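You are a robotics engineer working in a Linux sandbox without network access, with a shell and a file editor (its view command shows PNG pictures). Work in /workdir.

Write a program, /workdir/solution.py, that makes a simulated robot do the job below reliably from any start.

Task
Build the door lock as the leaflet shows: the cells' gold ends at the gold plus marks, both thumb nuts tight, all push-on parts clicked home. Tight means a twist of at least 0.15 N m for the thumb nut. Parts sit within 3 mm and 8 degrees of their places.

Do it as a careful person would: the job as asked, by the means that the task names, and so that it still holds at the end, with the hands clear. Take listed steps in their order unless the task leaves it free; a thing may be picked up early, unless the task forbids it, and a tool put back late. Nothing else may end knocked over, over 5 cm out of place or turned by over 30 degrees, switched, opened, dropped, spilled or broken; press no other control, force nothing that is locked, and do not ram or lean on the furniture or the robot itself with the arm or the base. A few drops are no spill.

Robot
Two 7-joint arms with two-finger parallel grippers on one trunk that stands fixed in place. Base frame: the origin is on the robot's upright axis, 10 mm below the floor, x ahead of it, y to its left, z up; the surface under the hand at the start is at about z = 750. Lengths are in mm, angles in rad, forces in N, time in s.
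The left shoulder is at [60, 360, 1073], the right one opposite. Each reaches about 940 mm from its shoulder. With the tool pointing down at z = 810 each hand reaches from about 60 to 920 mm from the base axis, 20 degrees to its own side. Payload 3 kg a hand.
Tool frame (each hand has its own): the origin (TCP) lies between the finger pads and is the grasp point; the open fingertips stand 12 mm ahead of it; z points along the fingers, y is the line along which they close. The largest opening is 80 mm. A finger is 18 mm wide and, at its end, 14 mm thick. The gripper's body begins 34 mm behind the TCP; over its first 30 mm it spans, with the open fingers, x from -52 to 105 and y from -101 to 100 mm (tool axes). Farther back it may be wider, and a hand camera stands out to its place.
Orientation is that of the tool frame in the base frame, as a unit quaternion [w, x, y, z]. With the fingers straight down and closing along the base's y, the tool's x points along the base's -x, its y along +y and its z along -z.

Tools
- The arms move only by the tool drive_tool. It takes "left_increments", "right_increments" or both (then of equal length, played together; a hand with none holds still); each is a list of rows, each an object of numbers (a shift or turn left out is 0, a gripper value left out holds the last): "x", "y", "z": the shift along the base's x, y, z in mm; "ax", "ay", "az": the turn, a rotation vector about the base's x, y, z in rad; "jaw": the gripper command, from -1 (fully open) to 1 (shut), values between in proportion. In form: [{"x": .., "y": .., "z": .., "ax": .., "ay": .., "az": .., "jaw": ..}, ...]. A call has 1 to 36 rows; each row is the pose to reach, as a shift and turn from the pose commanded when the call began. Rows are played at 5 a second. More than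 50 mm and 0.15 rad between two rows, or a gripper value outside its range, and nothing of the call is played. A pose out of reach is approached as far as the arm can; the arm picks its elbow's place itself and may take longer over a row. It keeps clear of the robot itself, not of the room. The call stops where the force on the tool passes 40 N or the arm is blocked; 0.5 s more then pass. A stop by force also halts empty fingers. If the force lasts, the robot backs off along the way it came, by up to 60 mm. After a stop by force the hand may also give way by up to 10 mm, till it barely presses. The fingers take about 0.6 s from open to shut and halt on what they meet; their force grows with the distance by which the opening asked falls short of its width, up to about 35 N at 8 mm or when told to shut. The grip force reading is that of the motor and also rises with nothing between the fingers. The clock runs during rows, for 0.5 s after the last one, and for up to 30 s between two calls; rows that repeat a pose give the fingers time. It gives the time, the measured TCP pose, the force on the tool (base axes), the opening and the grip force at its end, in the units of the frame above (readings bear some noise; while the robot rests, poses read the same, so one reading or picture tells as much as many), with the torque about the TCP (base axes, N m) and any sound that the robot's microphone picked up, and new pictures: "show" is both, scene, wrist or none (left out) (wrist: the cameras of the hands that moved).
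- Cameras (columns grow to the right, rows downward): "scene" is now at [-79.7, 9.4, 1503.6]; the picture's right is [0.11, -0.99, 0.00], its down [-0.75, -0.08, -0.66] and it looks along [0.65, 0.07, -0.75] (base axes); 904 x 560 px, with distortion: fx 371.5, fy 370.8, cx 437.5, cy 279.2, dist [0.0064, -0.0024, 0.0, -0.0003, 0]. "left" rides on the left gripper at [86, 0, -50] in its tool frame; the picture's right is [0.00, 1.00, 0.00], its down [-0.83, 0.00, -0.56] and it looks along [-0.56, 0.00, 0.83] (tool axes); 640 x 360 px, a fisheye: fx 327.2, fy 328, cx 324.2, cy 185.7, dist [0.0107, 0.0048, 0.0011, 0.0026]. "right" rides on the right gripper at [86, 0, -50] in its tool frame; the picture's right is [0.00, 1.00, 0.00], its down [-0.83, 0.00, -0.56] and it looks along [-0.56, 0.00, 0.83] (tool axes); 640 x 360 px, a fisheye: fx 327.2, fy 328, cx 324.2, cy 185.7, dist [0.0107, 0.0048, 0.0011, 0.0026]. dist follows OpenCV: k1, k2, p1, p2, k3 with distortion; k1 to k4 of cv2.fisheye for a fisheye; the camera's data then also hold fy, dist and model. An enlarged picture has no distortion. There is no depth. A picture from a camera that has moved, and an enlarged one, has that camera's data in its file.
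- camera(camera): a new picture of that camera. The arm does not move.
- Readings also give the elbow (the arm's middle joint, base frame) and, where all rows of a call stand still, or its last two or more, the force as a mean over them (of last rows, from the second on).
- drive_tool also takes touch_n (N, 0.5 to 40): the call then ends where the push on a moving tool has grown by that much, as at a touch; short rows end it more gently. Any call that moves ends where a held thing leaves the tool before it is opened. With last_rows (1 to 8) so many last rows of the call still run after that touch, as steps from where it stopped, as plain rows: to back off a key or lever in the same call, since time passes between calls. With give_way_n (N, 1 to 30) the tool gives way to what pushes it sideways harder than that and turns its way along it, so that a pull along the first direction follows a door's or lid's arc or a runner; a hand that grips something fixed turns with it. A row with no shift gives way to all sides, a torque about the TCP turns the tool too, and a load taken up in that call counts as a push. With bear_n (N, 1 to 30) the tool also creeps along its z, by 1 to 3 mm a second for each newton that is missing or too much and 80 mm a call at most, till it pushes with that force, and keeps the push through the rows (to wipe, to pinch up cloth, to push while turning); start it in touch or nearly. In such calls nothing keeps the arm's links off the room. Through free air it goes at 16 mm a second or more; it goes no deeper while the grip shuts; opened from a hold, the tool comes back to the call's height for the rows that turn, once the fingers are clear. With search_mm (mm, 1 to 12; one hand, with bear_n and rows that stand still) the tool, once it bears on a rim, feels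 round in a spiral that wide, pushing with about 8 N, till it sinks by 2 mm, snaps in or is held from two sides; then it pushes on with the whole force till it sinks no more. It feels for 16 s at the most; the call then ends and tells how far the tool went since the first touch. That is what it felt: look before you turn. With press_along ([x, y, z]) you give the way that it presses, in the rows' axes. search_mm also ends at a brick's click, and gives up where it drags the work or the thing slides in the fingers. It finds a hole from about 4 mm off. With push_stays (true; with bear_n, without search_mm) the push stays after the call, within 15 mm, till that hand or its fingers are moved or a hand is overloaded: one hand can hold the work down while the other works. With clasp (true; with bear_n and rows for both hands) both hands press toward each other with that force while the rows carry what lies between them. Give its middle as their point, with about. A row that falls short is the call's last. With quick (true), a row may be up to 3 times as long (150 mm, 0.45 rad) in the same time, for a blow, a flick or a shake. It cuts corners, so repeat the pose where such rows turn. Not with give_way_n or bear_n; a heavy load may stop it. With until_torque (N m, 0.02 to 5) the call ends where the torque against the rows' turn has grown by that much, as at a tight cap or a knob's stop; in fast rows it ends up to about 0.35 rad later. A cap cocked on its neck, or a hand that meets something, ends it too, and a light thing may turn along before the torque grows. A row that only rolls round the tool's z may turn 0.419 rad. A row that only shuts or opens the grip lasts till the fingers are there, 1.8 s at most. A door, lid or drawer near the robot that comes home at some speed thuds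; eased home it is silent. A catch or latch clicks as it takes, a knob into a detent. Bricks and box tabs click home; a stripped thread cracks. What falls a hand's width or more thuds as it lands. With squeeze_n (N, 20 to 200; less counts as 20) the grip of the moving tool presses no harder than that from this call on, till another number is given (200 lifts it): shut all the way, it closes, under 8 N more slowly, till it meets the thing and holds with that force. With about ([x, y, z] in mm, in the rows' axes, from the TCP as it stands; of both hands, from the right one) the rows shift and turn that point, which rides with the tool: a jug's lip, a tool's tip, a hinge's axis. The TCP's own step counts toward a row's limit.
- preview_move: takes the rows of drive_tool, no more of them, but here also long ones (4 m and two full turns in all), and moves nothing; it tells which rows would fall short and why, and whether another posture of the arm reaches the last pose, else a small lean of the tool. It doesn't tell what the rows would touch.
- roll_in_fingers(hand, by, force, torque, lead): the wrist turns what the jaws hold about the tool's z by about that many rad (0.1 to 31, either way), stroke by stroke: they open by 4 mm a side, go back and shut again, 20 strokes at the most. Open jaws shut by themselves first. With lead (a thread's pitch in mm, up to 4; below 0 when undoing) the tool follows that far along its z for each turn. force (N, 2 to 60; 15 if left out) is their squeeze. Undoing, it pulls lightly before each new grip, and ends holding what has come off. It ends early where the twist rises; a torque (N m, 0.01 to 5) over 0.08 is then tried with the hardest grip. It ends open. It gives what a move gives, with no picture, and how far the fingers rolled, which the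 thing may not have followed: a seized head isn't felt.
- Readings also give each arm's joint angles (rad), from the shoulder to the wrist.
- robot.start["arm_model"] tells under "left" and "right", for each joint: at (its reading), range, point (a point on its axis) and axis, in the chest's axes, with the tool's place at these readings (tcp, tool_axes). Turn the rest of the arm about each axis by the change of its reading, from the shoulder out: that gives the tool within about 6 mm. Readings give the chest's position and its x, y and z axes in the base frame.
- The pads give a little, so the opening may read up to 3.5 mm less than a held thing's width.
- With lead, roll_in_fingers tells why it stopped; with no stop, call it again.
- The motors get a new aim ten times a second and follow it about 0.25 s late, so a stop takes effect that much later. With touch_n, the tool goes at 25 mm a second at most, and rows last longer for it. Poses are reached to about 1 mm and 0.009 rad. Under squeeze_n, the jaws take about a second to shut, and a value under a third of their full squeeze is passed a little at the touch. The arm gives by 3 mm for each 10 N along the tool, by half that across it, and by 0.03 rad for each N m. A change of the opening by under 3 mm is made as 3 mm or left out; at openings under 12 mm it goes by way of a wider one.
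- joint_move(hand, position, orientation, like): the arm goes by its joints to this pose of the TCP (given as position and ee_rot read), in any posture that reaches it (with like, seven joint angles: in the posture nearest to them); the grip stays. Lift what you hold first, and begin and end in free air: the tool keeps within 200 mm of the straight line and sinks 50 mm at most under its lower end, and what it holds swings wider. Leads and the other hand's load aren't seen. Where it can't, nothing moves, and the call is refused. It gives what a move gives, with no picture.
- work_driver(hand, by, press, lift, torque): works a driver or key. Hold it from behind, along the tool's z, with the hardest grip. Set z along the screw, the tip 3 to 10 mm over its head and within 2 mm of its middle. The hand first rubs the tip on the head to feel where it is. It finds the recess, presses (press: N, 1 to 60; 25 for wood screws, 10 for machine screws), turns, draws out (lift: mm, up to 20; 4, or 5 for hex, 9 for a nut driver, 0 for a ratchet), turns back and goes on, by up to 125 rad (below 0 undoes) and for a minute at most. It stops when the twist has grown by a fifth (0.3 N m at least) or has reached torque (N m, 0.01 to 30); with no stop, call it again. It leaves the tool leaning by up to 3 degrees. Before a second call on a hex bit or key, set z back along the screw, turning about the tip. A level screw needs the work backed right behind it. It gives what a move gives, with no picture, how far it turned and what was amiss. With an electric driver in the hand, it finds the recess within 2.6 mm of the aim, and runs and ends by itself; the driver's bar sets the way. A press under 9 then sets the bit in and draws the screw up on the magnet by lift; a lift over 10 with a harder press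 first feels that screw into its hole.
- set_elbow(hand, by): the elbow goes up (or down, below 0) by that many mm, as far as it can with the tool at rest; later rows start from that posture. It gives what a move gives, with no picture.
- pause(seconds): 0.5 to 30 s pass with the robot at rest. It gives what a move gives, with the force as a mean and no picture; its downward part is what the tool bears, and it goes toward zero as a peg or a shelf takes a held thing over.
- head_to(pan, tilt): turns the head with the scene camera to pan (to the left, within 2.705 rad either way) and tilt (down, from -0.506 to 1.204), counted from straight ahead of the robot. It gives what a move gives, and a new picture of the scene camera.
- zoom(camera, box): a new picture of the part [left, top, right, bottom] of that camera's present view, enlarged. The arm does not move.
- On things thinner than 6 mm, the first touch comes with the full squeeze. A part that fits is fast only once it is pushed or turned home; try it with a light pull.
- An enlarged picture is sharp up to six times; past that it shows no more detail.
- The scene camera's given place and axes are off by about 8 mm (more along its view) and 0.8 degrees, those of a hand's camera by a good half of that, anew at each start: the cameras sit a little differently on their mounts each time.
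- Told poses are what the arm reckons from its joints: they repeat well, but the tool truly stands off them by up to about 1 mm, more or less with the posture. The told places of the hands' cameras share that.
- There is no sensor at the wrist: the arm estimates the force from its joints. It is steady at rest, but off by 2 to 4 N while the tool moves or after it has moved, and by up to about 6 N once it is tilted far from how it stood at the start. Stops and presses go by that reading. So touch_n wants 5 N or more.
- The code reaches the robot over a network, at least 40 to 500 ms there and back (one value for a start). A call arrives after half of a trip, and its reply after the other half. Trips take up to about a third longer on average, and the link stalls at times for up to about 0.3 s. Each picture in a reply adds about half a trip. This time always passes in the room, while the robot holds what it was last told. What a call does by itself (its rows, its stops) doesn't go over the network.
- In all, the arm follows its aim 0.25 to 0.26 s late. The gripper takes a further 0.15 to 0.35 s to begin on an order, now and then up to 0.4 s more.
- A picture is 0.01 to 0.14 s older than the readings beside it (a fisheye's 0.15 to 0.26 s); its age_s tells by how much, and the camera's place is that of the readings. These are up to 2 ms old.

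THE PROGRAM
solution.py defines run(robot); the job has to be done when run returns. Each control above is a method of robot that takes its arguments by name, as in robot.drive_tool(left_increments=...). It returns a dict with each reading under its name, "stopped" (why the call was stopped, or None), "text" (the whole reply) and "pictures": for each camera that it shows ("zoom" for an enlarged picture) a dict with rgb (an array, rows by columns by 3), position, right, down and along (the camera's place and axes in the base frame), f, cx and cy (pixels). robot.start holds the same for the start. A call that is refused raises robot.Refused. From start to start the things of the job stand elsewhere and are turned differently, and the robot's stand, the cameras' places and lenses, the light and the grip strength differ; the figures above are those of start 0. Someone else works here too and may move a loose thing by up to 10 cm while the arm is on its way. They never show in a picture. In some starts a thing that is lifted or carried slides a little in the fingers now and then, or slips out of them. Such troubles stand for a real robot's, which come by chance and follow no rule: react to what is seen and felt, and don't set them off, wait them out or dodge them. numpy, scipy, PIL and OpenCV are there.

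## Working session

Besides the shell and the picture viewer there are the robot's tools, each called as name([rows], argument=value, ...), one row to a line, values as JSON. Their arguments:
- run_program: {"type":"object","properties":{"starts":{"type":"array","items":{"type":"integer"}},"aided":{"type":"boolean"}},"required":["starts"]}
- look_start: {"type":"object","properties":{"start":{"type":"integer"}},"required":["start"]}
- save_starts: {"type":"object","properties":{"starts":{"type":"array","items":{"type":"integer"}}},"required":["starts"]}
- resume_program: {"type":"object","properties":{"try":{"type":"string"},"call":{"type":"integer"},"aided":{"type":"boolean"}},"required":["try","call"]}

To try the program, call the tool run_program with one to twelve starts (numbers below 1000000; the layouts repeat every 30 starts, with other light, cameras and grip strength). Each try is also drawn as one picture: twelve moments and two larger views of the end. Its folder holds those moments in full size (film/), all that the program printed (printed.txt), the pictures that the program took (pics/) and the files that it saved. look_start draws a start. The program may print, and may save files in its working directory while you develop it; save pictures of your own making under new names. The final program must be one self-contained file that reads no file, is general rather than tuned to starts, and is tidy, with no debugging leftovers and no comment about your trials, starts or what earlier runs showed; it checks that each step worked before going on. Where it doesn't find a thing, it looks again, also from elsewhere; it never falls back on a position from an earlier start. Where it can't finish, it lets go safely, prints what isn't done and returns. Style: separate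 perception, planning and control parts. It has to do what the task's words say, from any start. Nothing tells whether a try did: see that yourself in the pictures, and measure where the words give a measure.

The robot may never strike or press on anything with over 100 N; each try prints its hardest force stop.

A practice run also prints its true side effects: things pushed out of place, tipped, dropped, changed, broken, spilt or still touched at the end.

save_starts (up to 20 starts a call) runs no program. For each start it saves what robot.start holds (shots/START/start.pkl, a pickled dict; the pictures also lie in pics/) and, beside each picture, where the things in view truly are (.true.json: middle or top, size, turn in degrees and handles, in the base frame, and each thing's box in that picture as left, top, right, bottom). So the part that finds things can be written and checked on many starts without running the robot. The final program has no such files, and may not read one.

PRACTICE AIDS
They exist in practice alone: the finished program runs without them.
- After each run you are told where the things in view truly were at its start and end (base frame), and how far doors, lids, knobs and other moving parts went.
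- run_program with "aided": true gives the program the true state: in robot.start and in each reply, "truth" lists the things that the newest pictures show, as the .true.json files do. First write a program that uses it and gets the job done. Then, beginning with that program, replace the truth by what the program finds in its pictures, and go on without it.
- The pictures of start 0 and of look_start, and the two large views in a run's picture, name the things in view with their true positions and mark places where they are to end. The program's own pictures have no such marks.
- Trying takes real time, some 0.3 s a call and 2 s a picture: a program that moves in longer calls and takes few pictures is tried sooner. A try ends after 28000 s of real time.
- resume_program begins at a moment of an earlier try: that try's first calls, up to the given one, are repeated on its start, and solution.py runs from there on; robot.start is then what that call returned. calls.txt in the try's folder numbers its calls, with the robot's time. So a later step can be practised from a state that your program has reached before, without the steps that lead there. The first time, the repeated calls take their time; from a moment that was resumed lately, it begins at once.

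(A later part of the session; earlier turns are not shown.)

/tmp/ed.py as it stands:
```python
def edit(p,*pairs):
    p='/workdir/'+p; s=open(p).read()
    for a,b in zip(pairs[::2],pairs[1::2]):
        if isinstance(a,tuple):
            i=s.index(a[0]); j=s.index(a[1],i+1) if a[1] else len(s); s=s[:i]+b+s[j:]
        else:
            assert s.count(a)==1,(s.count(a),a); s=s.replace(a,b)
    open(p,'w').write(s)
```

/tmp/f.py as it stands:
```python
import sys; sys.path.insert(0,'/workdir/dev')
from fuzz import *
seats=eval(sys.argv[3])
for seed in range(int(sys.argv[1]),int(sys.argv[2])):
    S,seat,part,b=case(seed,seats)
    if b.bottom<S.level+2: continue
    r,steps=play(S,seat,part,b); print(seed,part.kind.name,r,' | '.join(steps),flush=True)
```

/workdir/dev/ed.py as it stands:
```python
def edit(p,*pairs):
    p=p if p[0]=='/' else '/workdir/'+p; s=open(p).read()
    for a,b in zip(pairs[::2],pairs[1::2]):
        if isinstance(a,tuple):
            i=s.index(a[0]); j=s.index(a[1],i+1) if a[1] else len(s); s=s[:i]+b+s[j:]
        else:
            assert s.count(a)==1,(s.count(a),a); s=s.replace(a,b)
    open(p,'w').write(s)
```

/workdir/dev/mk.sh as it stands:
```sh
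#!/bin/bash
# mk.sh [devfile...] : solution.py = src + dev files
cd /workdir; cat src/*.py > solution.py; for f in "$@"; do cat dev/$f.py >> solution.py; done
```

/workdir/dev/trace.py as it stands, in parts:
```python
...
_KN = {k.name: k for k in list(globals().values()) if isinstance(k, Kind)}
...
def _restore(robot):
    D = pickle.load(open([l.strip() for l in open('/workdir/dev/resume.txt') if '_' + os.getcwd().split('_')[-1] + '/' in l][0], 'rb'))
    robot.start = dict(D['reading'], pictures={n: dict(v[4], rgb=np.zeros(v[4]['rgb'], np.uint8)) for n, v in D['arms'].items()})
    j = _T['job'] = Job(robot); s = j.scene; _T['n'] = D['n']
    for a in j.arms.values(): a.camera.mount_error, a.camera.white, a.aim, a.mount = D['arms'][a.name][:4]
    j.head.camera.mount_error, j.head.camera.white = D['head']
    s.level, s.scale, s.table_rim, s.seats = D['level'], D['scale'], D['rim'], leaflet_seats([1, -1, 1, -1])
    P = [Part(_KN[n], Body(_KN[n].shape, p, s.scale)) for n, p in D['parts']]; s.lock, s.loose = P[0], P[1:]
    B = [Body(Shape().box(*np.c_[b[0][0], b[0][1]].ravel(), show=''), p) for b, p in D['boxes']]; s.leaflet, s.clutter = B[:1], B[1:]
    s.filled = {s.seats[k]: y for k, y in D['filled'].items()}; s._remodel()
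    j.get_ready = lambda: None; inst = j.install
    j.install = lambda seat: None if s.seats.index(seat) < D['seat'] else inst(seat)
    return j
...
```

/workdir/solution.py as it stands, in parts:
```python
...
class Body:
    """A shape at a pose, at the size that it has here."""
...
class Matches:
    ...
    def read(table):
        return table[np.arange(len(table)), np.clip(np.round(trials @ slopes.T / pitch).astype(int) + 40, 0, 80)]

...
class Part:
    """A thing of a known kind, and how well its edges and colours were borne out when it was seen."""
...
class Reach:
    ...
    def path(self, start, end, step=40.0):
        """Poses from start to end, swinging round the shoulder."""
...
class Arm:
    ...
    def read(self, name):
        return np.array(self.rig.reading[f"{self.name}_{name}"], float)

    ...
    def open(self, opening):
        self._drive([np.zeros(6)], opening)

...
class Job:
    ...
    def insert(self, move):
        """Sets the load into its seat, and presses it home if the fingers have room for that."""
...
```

resume_program(try="042_start200", call=724)

```text
start 200: the program ran to its end; ended at 1699 s after 239 calls; force stops 1, the hardest at 40 N; side effects: none; picture: runs/044_start200/film.png
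truly, at the start (base frame, mm): door lock case middle [629.0, -8.0, 756.0], turned -170.0 degrees; steel deadbolt middle [610.0, 441.0, 746.0], turned 11.0 degrees; black spindle gear middle [772.0, 405.0, 755.0], turned 145.0 degrees; white drive gear middle [642.0, 373.0, 745.0], turned 80.0 degrees; yellow worm gear middle [669.0, 166.0, 745.0], turned -68.0 degrees; green circuit board middle [742.0, 295.0, 742.0], turned 118.0 degrees; gear cover middle [882.0, 195.0, 749.0], turned 12.0 degrees; penlight cell middle [731.0, -144.0, 746.0], turned -87.0 degrees; penlight cell middle [733.0, -177.0, 746.0], turned -87.0 degrees; penlight cell middle [735.0, -210.0, 746.0], turned -87.0 degrees; penlight cell middle [737.0, -243.0, 746.0], turned -87.0 degrees; small motor middle [644.0, 259.0, 744.0], turned 51.0 degrees; red heat sensor middle [479.0, 239.0, 742.0], turned -101.0 degrees; thumb nut middle [659.0, -202.0, 742.0], turned 124.0 degrees; thumb nut middle [531.0, -286.0, 742.0], turned 55.0 degrees; bronze knob middle [814.0, -391.0, 744.0], turned 36.0 degrees
truly, at the end (base frame, mm): door lock case middle [628.0, -12.0, 756.0], turned -170.0 degrees; steel deadbolt middle [717.0, -35.0, 751.0], turned -169.0 degrees; black spindle gear middle [687.0, 1.0, 760.0], turned 107.0 degrees; white drive gear middle [650.0, -6.0, 751.0], turned 91.0 degrees; yellow worm gear middle [628.0, 9.0, 751.0], turned -137.0 degrees; green circuit board middle [647.0, -47.0, 751.0], turned -169.0 degrees; gear cover middle [672.0, -4.0, 764.0], turned -170.0 degrees; penlight cell middle [587.0, 5.0, 748.0], turned -170.0 degrees; penlight cell middle [532.0, -6.0, 748.0], turned 10.0 degrees; penlight cell middle [569.0, 2.0, 748.0], turned 10.0 degrees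; penlight cell middle [550.0, -1.0, 748.0], turned -170.0 degrees; small motor middle [641.0, 33.0, 749.0], turned -170.0 degrees; red heat sensor middle [687.0, 43.0, 750.0], turned -46.0 degrees; thumb nut middle [713.0, 48.0, 773.0], turned -32.0 degrees; thumb nut middle [623.0, -21.0, 773.0], turned 84.0 degrees; bronze knob middle [687.0, 1.0, 777.0], turned 76.0 degrees
#963 The door lock is built.
```

```bash
cd /workdir; for d in runs/043_start180 runs/044_start200; do echo "## $d"; grep -E "==|Setback|DROP|hunt|move |passed its limit| feel |pop|snap|touched" $d/trace.txt | cut -c1-170; done
```

```text
## runs/043_start180
#227 413s == 5 sensor real 296
#227 413s   move sensor left [533. 341. 755.] -> [579. 341. 751.] lean 0.94 cost 20.9 weak 16.1 w 11 tilt 1.57 0.19
#239 435s   move sensor left [580. 340. 750.] -> seat lean 0.0 cost 3.6 weak 1.6 w 11 tilt 0.0 0.0
#241 438s   move sensor left [578. 341. 766.] -> [588. 380. 758.] lean 0.44 cost 36.9 weak 31.4 w 11 tilt 3.14 1.76
#250 453s    DROP sensor [586.4, 371.2, 804.9]
#250 458s Setback in fitting the sensor: the left arm was stopped: stopped in row 21 (left hand): the held thing left the tool; the commanded pose is now the measured one
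#261 464s == 5 sensor real 361
#268 491s   hunt sensor [619. 319.] 13s at [620. 319.   5.] tilt 1.58 sup 0.80 col 0.98
#268 491s   move sensor left [627. 315. 755.] -> [601. 319. 751.] lean 0.44 cost 24.7 weak 19.7 w 11 tilt 1.58 0.2
#276 521s   hunt sensor [619. 319.] 14s at [620. 319.   5.] tilt 1.57 sup 0.80 col 0.98
#276 521s   move sensor left [613. 324. 755.] -> [619. 341. 751.] lean 0.94 cost 21.6 weak 16.0 w 11 tilt 1.57 0.19
#280 543s    touched [-0.4  0.4 -1.8] [-0.9, 1.9, -1.8] [-3.3, 1.1, 0.0] stopped in row 8 (left hand): the force on the tool changed by as much as was asked; the commande
#290 560s   move sensor left [620. 340. 750.] -> seat lean 0.0 cost 3.6 weak 1.6 w 11 tilt 0.0 0.0
#313 594s    ! drive_tool heard: snap
#318 598s == 6 motor real 516
#318 598s   move motor left [518. 282. 750.] -> seat lean 0.0 cost 2.5 weak 0.0 w 19 tilt 0.0 0.0
#339 629s    ! drive_tool heard: snap
## runs/044_start200
#724 1260s == 14 cell real 1192
#724 1260s   move cell right [ 737. -177.  736.] -> seat lean 0.0 cost 3.3 weak 0.0 w 52 tilt 0.0 0.0
#740 1286s Setback in fitting the cell: the right arm fell short of its aim
#759 1308s == 14 cell real 1263
#766 1335s   hunt cell [581. 140.] 17s at [577. 138.   6.] tilt 0.01 sup 0.54 col 1.00
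#773 1366s   hunt cell [624.  18.] 18s at [586.  10.  17.] tilt 0.26 sup 0.71 col 0.92
#773 1366s   move cell left [586.  11. 746.] -> [440.   1. 742.] lean 0.5 cost 31.2 weak 23.8 w 15 tilt 0.26 0.26
#786 1419s   move cell right [440.  -0. 736.] -> seat lean 0.0 cost 3.0 weak 0.0 w 52 tilt 0.0 0.0
#821 1470s == 15 cell real 1489
#821 1470s   move cell right [ 738. -210.  736.] -> seat lean 0.0 cost 3.4 weak 0.0 w 52 tilt 0.0 0.0
#854 1514s == 16 cell real 1544
#854 1514s   move cell right [ 740. -243.  736.] -> seat lean 0.0 cost 3.3 weak 0.0 w 52 tilt 0.0 0.0
#885 1559s == 17 cell real 1604
#885 1559s   move cell left [571. 137. 736.] -> seat lean 0.0 cost 3.2 weak 0.0 w 52 tilt 0.0 0.0
#920 1613s == 18 battery cover real 1675
#920 1613s   move battery cover right [ 869. -270.  736.] -> [ 740. -440.  736.] lean 0.25 cost 3.5 weak 0.0 w 38 tilt 0.0 0.0
#938 1654s   move battery cover right [ 740. -441.  736.] -> seat lean 0.0 cost 2.0 weak 0.0 w 38 tilt 0.0 0.0
#956 1687s    ! drive_tool heard: snap
```

View /workdir/runs/044_start200/film.png

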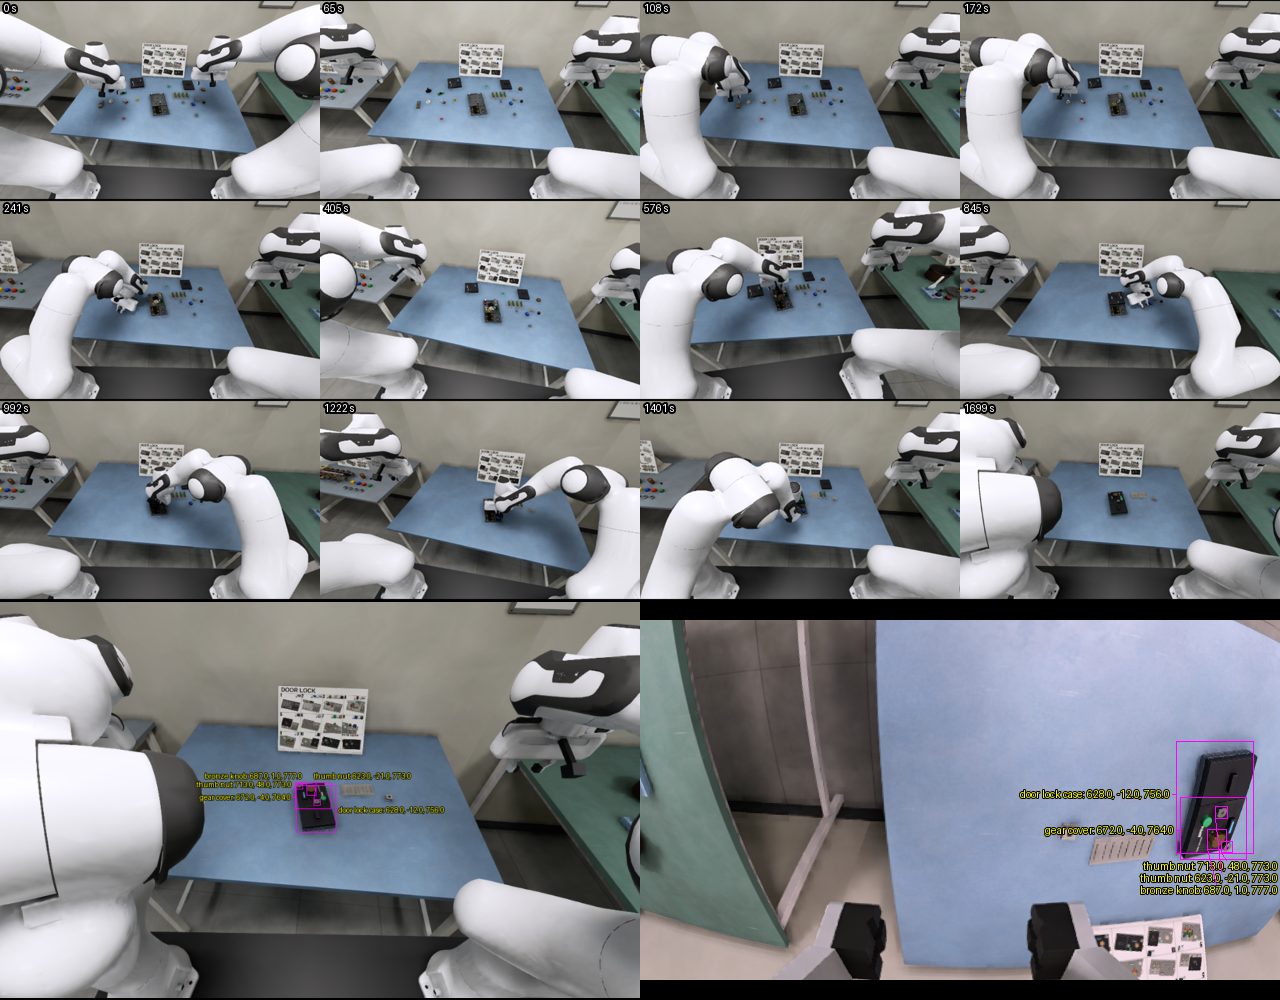

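```bash
cd /workdir; grep -E "==|DROP|Setback|hunt|move " runs/041_start180/trace.txt | awk -F'[# ]' '$2>=227' | head -24 | cut -c1-160
```

```text
#227 413s == 5 sensor real 650
#233 439s   hunt sensor [541. 339.] 12s at [542. 339.   5.] tilt 1.57 sup 0.86 col 0.98
#233 439s   move sensor left [534. 341. 755.] -> [579. 341. 751.] lean 0.94 cost 20.6 weak 15.7 w 11 tilt 1.57 0.19
#246 475s   move sensor left [580. 340. 750.] -> seat lean 0.0 cost 2.2 weak 0.0 w 11 tilt 0.0 0.0
#254 489s   hunt sensor [578. 341.] 17s at [578. 341.   8.] tilt 3.12 sup 0.81 col 1.00
#254 489s   move sensor left [578. 341. 766.] -> [627. 316. 758.] lean 0.44 cost 37.0 weak 31.2 w 11 tilt 3.12 1.74
#277 557s   hunt sensor [621. 319.] 13s at [621. 319.   5.] tilt 1.55 sup 0.81 col 1.00
#277 557s   move sensor left [628. 315. 755.] -> [581. 360. 750.] lean 0.44 cost 24.2 weak 19.3 w 11 tilt 1.55 0.17
#289 593s   move sensor left [580. 360. 750.] -> seat lean 0.0 cost 2.2 weak 0.0 w 11 tilt 0.0 0.0
#297 602s    DROP sensor [512.9, 143.2, 819.5]
#297 606s Setback in fitting the sensor: the left arm was stopped: stopped in row 19 (left hand): the held thing left the tool; the commanded pose is now the me
#308 612s == 5 sensor real 893
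#315 642s   hunt sensor [519. 162.] 13s at [523. 173.  10.] tilt 1.56 sup 0.80 col 0.94
#315 642s   move sensor left [522. 165. 760.] -> [536. 171. 760.] lean 0.0 cost 2.7 weak 0.0 w 0 tilt 1.56 1.56
#329 699s   hunt sensor [535. 179.] 13s at [521. 174.  10.] tilt 1.54 sup 0.77 col 0.94
#329 699s   move sensor left [521. 166. 759.] -> [527. 152. 759.] lean 0.0 cost 3.6 weak 0.0 w 0 tilt 1.54 1.54
#343 755s   hunt sensor [526. 160.] 14s at [526. 170.  10.] tilt 1.57 sup 0.80 col 0.97
#343 755s Setback in fitting the sensor: no way was found to bring the sensor to its seat
#354 793s == 5 sensor real 1184
#361 819s   hunt sensor [526. 170.] 17s at [526. 170.  10.] tilt 1.48 sup 0.79 col 0.97
#361 819s Setback in fitting the sensor: no way was found to bring the sensor to its seat
#372 856s == 5 sensor real 1288
#379 883s   hunt sensor [526. 170.] 13s at [526. 170.  10.] tilt 1.56 sup 0.78 col 0.97
#379 883s Setback in fitting the sensor: no way was found to bring the sensor to its seat
```

```bash
cd /workdir && python - <<'E'
import sys; sys.path.insert(0,'dev')
from ed import edit
edit('dev/trace.py', "    D = pickle.load(open([l.strip() for l in open('/workdir/dev/resume.txt') if '_' + os.getcwd().split('_')[-1] + '/' in l][0], 'rb'))",
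"    D, *H = [pickle.load(open(l.strip(), 'rb')) for l in open('/workdir/dev/resume.txt') if '_' + os.getcwd().split('_')[-1] + '/' in l]",
"    j.get_ready = lambda: None; inst = j.install", "    if H: s.stray = Part(_KN[H[0]['name']], Body(_KN[H[0]['name']].shape, H[0]['end'], s.scale))\n    for a in j.arms.values(): a.rest_joints = a.read('joint angles') if H else None\n    j.get_ready = lambda: None; inst = j.install")
E
printf '/workdir/runs/042_start200/state/724.pkl\n/workdir/runs/042_start200/fits/0741_hunt.pkl\n/workdir/runs/041_start180/state/354.pkl\n/workdir/runs/041_start180/fits/0343_hunt.pkl\n' > dev/resume.txt && dev/mk.sh trace && printf 'Job.ATTEMPTS=4\nSTOP=6 if os.getcwd().endswith("180") else 15\n' >> solution.py && python -m py_compile solution.py && echo ok
```

```text
ok
```

resume_program(try="042_start200", call=724)

```text
start 200: the program ran to its end; ended at 1439 s after 71 calls; force stops 0; side effects: none; picture: runs/045_start200/film.png
truly, at the start (base frame, mm): door lock case middle [629.0, -8.0, 756.0], turned -170.0 degrees; steel deadbolt middle [610.0, 441.0, 746.0], turned 11.0 degrees; black spindle gear middle [772.0, 405.0, 755.0], turned 145.0 degrees; white drive gear middle [642.0, 373.0, 745.0], turned 80.0 degrees; yellow worm gear middle [669.0, 166.0, 745.0], turned -68.0 degrees; green circuit board middle [742.0, 295.0, 742.0], turned 118.0 degrees; gear cover middle [882.0, 195.0, 749.0], turned 12.0 degrees; penlight cell middle [731.0, -144.0, 746.0], turned -87.0 degrees; penlight cell middle [733.0, -177.0, 746.0], turned -87.0 degrees; penlight cell middle [735.0, -210.0, 746.0], turned -87.0 degrees; penlight cell middle [737.0, -243.0, 746.0], turned -87.0 degrees; small motor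 middle [644.0, 259.0, 744.0], turned 51.0 degrees; red heat sensor middle [479.0, 239.0, 742.0], turned -101.0 degrees; thumb nut middle [659.0, -202.0, 742.0], turned 124.0 degrees; thumb nut middle [531.0, -286.0, 742.0], turned 55.0 degrees; bronze knob middle [814.0, -391.0, 744.0], turned 36.0 degrees
truly, at the end (base frame, mm): door lock case middle [628.0, -12.0, 756.0], turned -170.0 degrees; gear cover middle [672.0, -5.0, 764.0], turned -170.0 degrees; penlight cell middle [587.0, 4.0, 748.0], turned -170.0 degrees; penlight cell middle [733.0, -177.0, 746.0], turned -87.0 degrees; penlight cell middle [735.0, -210.0, 746.0], turned -87.0 degrees; penlight cell middle [737.0, -243.0, 746.0], turned -87.0 degrees; thumb nut middle [713.0, 48.0, 773.0], turned -32.0 degrees; thumb nut middle [623.0, -21.0, 773.0], turned 84.0 degrees; bronze knob middle [687.0, 1.0, 777.0], turned 76.0 degrees; green push button middle [647.0, -47.0, 770.0], turned -140.0 degrees; buzzer middle [590.0, -53.0, 749.0], turned -106.0 degrees; blue radio module middle [551.0, -60.0, 750.0], turned -171.0 degrees; battery cover middle [870.0, -270.0, 749.0], turned -87.0 degrees
#795 The door lock is built.
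```

resume_program(try="041_start180", call=354)

```text
start 180: the program ran to its end; ended at 1386 s after 192 calls; force stops 0; side effects: none; picture: runs/046_start180/film.png
truly, at the start (base frame, mm): door lock case middle [573.0, 105.0, 768.0], turned -66.0 degrees; steel deadbolt middle [707.0, 404.0, 759.0], turned 76.0 degrees; black spindle gear middle [807.0, 176.0, 767.0], turned 141.0 degrees; white drive gear middle [685.0, 266.0, 758.0], turned -77.0 degrees; yellow worm gear middle [790.0, 269.0, 758.0], turned -149.0 degrees; green circuit board middle [526.0, 430.0, 755.0], turned 6.0 degrees; gear cover middle [788.0, 0.0, 761.0], turned -114.0 degrees; penlight cell middle [678.0, -182.0, 760.0], turned -92.0 degrees; penlight cell middle [677.0, -214.0, 760.0], turned -92.0 degrees; penlight cell middle [676.0, -246.0, 760.0], turned -92.0 degrees; penlight cell middle [675.0, -278.0, 760.0], turned -92.0 degrees; small motor middle [514.0, 277.0, 757.0], turned -116.0 degrees; red heat sensor middle [747.0, 346.0, 755.0], turned -23.0 degrees; thumb nut middle [524.0, -30.0, 755.0], turned 90.0 degrees; thumb nut middle [404.0, -231.0, 755.0], turned -156.0 degrees; bronze knob middle [541.0, -398.0, 757.0], turned -139.0 degrees
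truly, at the end (base frame, mm): door lock case middle [574.0, 105.0, 768.0], turned -66.0 degrees; steel deadbolt middle [574.0, 187.0, 763.0], turned -66.0 degrees; black spindle gear middle [550.0, 153.0, 772.0], turned 121.0 degrees; white drive gear middle [563.0, 123.0, 763.0], turned -82.0 degrees; yellow worm gear middle [555.0, 100.0, 763.0], turned -145.0 degrees; green circuit board middle [600.0, 129.0, 764.0], turned -66.0 degrees; gear cover middle [788.0, 0.0, 761.0], turned -114.0 degrees; penlight cell middle [678.0, -182.0, 760.0], turned -92.0 degrees; penlight cell middle [677.0, -214.0, 760.0], turned -92.0 degrees; penlight cell middle [676.0, -246.0, 760.0], turned -92.0 degrees; penlight cell middle [675.0, -278.0, 760.0], turned -92.0 degrees; small motor middle [514.0, 277.0, 757.0], turned -116.0 degrees; red heat sensor middle [513.0, 144.0, 763.0], turned -45.0 degrees; thumb nut middle [524.0, -30.0, 755.0], turned 90.0 degrees; thumb nut middle [404.0, -231.0, 755.0], turned -156.0 degrees; bronze knob middle [541.0, -398.0, 757.0], turned -139.0 degrees
#546 The door lock is built.
```

```bash
cd /workdir; for d in runs/045_start* runs/046_start*; do echo "## $d"; grep -E "==|Setback|DROP|hunt|move |passed its limit| feel |pop|snap|touched|Error" $d/trace.txt | cut -c1-170; done
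```

```text
## runs/045_start200
#724 1260s == 14 cell real 0
#731 1275s   hunt cell [587.  13.] 17s at [587.  13.  18.] tilt 0.28 sup 0.66 col 0.95
#731 1275s   move cell left [587.  14. 747.] -> [572.  12. 747.] lean 0.0 cost 2.1 weak 0.0 w 0 tilt 0.28 0.28
#745 1332s   hunt cell [572.  10.] 18s at [584.  12.  18.] tilt 0.28 sup 0.66 col 0.96
#745 1332s   move cell left [584.  13. 747.] -> [520. 121. 743.] lean 0.5 cost 21.1 weak 13.5 w 15 tilt 0.28 0.28
#749 1370s    touched [ 1.3 -0.7 -0.3] [0.0, -0.5, -1.0] [-1.4, -1.9, 0.5] stopped in row 8 (left hand): the force on the tool changed by as much as was asked; the comman
#761 1388s   move cell left [521. 119. 736.] -> seat lean 0.0 cost 3.0 weak 0.0 w 52 tilt 0.0 0.0
## runs/046_start180
#354 793s == 5 sensor real 223
#361 806s   hunt sensor [526. 170.] 14s at [549. 154.  15.] tilt 0.00 sup -0.06 col 0.00
#368 835s   hunt sensor [571. 175.] 13s at [532. 172.  41.] tilt 1.55 sup 0.45 col 0.00
#375 863s   hunt sensor [550.  94.] 14s at [543. 117.  36.] tilt 1.53 sup 0.46 col 0.00
#382 892s   hunt sensor [598. 115.] 14s at [554. 100.  14.] tilt 0.04 sup 0.55 col 0.00
#389 920s   hunt sensor [577.  34.] 15s at [621.  78.   7.] tilt 1.53 sup 0.42 col 0.00
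#396 949s   hunt sensor [625.  56.] 17s at [613.  82.  16.] tilt 0.79 sup 0.46 col 0.00
#405 986s   hunt sensor [ 675. -192.] 16s at [ 679. -199.   26.] tilt 1.59 sup 0.46 col 0.00
#412 1016s   hunt sensor [ 672. -238.] 16s at [ 648. -287.    4.] tilt 1.57 sup 0.55 col 0.00
#419 1046s   hunt sensor [ 672. -268.] 17s at [ 674. -228.   40.] tilt 1.58 sup 0.48 col 0.00
#426 1078s   hunt sensor [ 647. -288.] 16s at [ 649. -286.    2.] tilt 1.57 sup 0.44 col 0.00
#433 1107s   hunt sensor [ 653. -348.] 16s at [ 647. -337.    9.] tilt 1.58 sup 0.40 col 0.00
#443 1149s   hunt sensor [ 270. -504.] 16s at [ 252. -531.   45.] tilt 1.18 sup 0.34 col 0.00
#443 1149s Setback in fitting the sensor: no sensor is in sight
#455 1178s == 5 sensor real 651
#461 1202s   hunt sensor [399. 494.] 12s at [399. 494.   5.] tilt 1.57 sup 0.86 col 0.98
#461 1202s   move sensor left [391. 492. 755.] -> [419. 561. 751.] lean 0.94 cost 21.2 weak 16.2 w 11 tilt 1.57 0.19
#473 1235s   move sensor left [420. 561. 750.] -> seat lean 0.0 cost 3.9 weak 1.6 w 11 tilt 0.0 0.0
#481 1249s   hunt sensor [417. 563.] 11s at [418. 563.   8.] tilt 3.13 sup 0.84 col 0.99
#481 1249s   move sensor left [418. 563. 766.] -> [507. 584. 758.] lean 0.44 cost 37.2 weak 31.2 w 11 tilt 3.13 1.75
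#502 1303s   hunt sensor [501. 580.] 11s at [501. 579.   5.] tilt 1.68 sup 0.82 col 0.99
#502 1303s   move sensor left [508. 583. 756.] -> [522. 581. 751.] lean 0.44 cost 28.4 weak 22.2 w 11 tilt 1.68 0.3
#516 1336s   move sensor left [521. 580. 750.] -> seat lean 0.0 cost 3.6 weak 1.6 w 11 tilt 0.0 0.0
#539 1373s    ! drive_tool heard: snap
```

```bash
cd /workdir && dev/mk.sh && python dev/lint.py && rm -rf dev/src_047 && cp -r src dev/src_047 && cp solution.py dev/solution_047.py && sed -n 1,40p solution.py && grep -nE "open\(|pickle|import os|print\(|truth|/workdir" solution.py; tail -5 solution.py
```

```text
2618 lines; >120: 0 max 120
"""Builds the door lock of the leaflet with two arms.

Geometry    poses as 4x4 matrices
Models      the parts as solids, and their seats in the case
Perception  finds the parts in pictures by their colours and by fitting the models' edges
Planning    kinematics, clearances, and the choice of hands, grips and places
Control     guarded arm and finger moves
Job         the leaflet's steps, each checked before the next

Lengths are in mm, angles in rad, forces in N.
"""
from dataclasses import dataclass, field, replace
from functools import cached_property, lru_cache, partial
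from itertools import cycle, groupby, islice, product, takewhile

import cv2
import numpy as np
from scipy.ndimage import gaussian_filter1d
from scipy.spatial.transform import Rotation

# =====================================================================================
# Geometry
# =====================================================================================

X, Y, Z = np.eye(3)
HALF_TURN, FULL_TURN = np.pi, 2 * np.pi
DOWN = np.diag([-1.0, 1.0, -1.0])


def turn(vector):
    return Rotation.from_rotvec(vector).as_matrix()


def turn_vector(matrix):
    return Rotation.from_matrix(matrix[:3, :3]).as_rotvec()


def pose(position=(0, 0, 0), rotation=None):
    matrix = np.eye(4)
    matrix[:3, 3] = position
1458:    def lies_open(self, seat):
1954:        def is_open(via):
1964:        return min([[end]] + [[via, end] for via in vias if is_open(via)], key=cost)
2132:    def open(self, opening):
2136:        self.open(0)
2226:        print("Not done: " + ", ".join(undone) if undone else "The door lock is built.")
2248:                print(f"Setback in {name}: {setback}")
2373:                arm.open(arm.width + LEAVING_GAP)
2395:            arm.open(grip.opening)
2425:        arm.open(arm.width + LEAVING_GAP + 1)
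2545:            if self.rig.clicks < 0 and other.fit == SNAP and self.scene.lies_open(other):
2611:            arm.open(opening)
            raise Setback("the thumb nut is not tight")


def run(robot):
    Job(robot).run()
```

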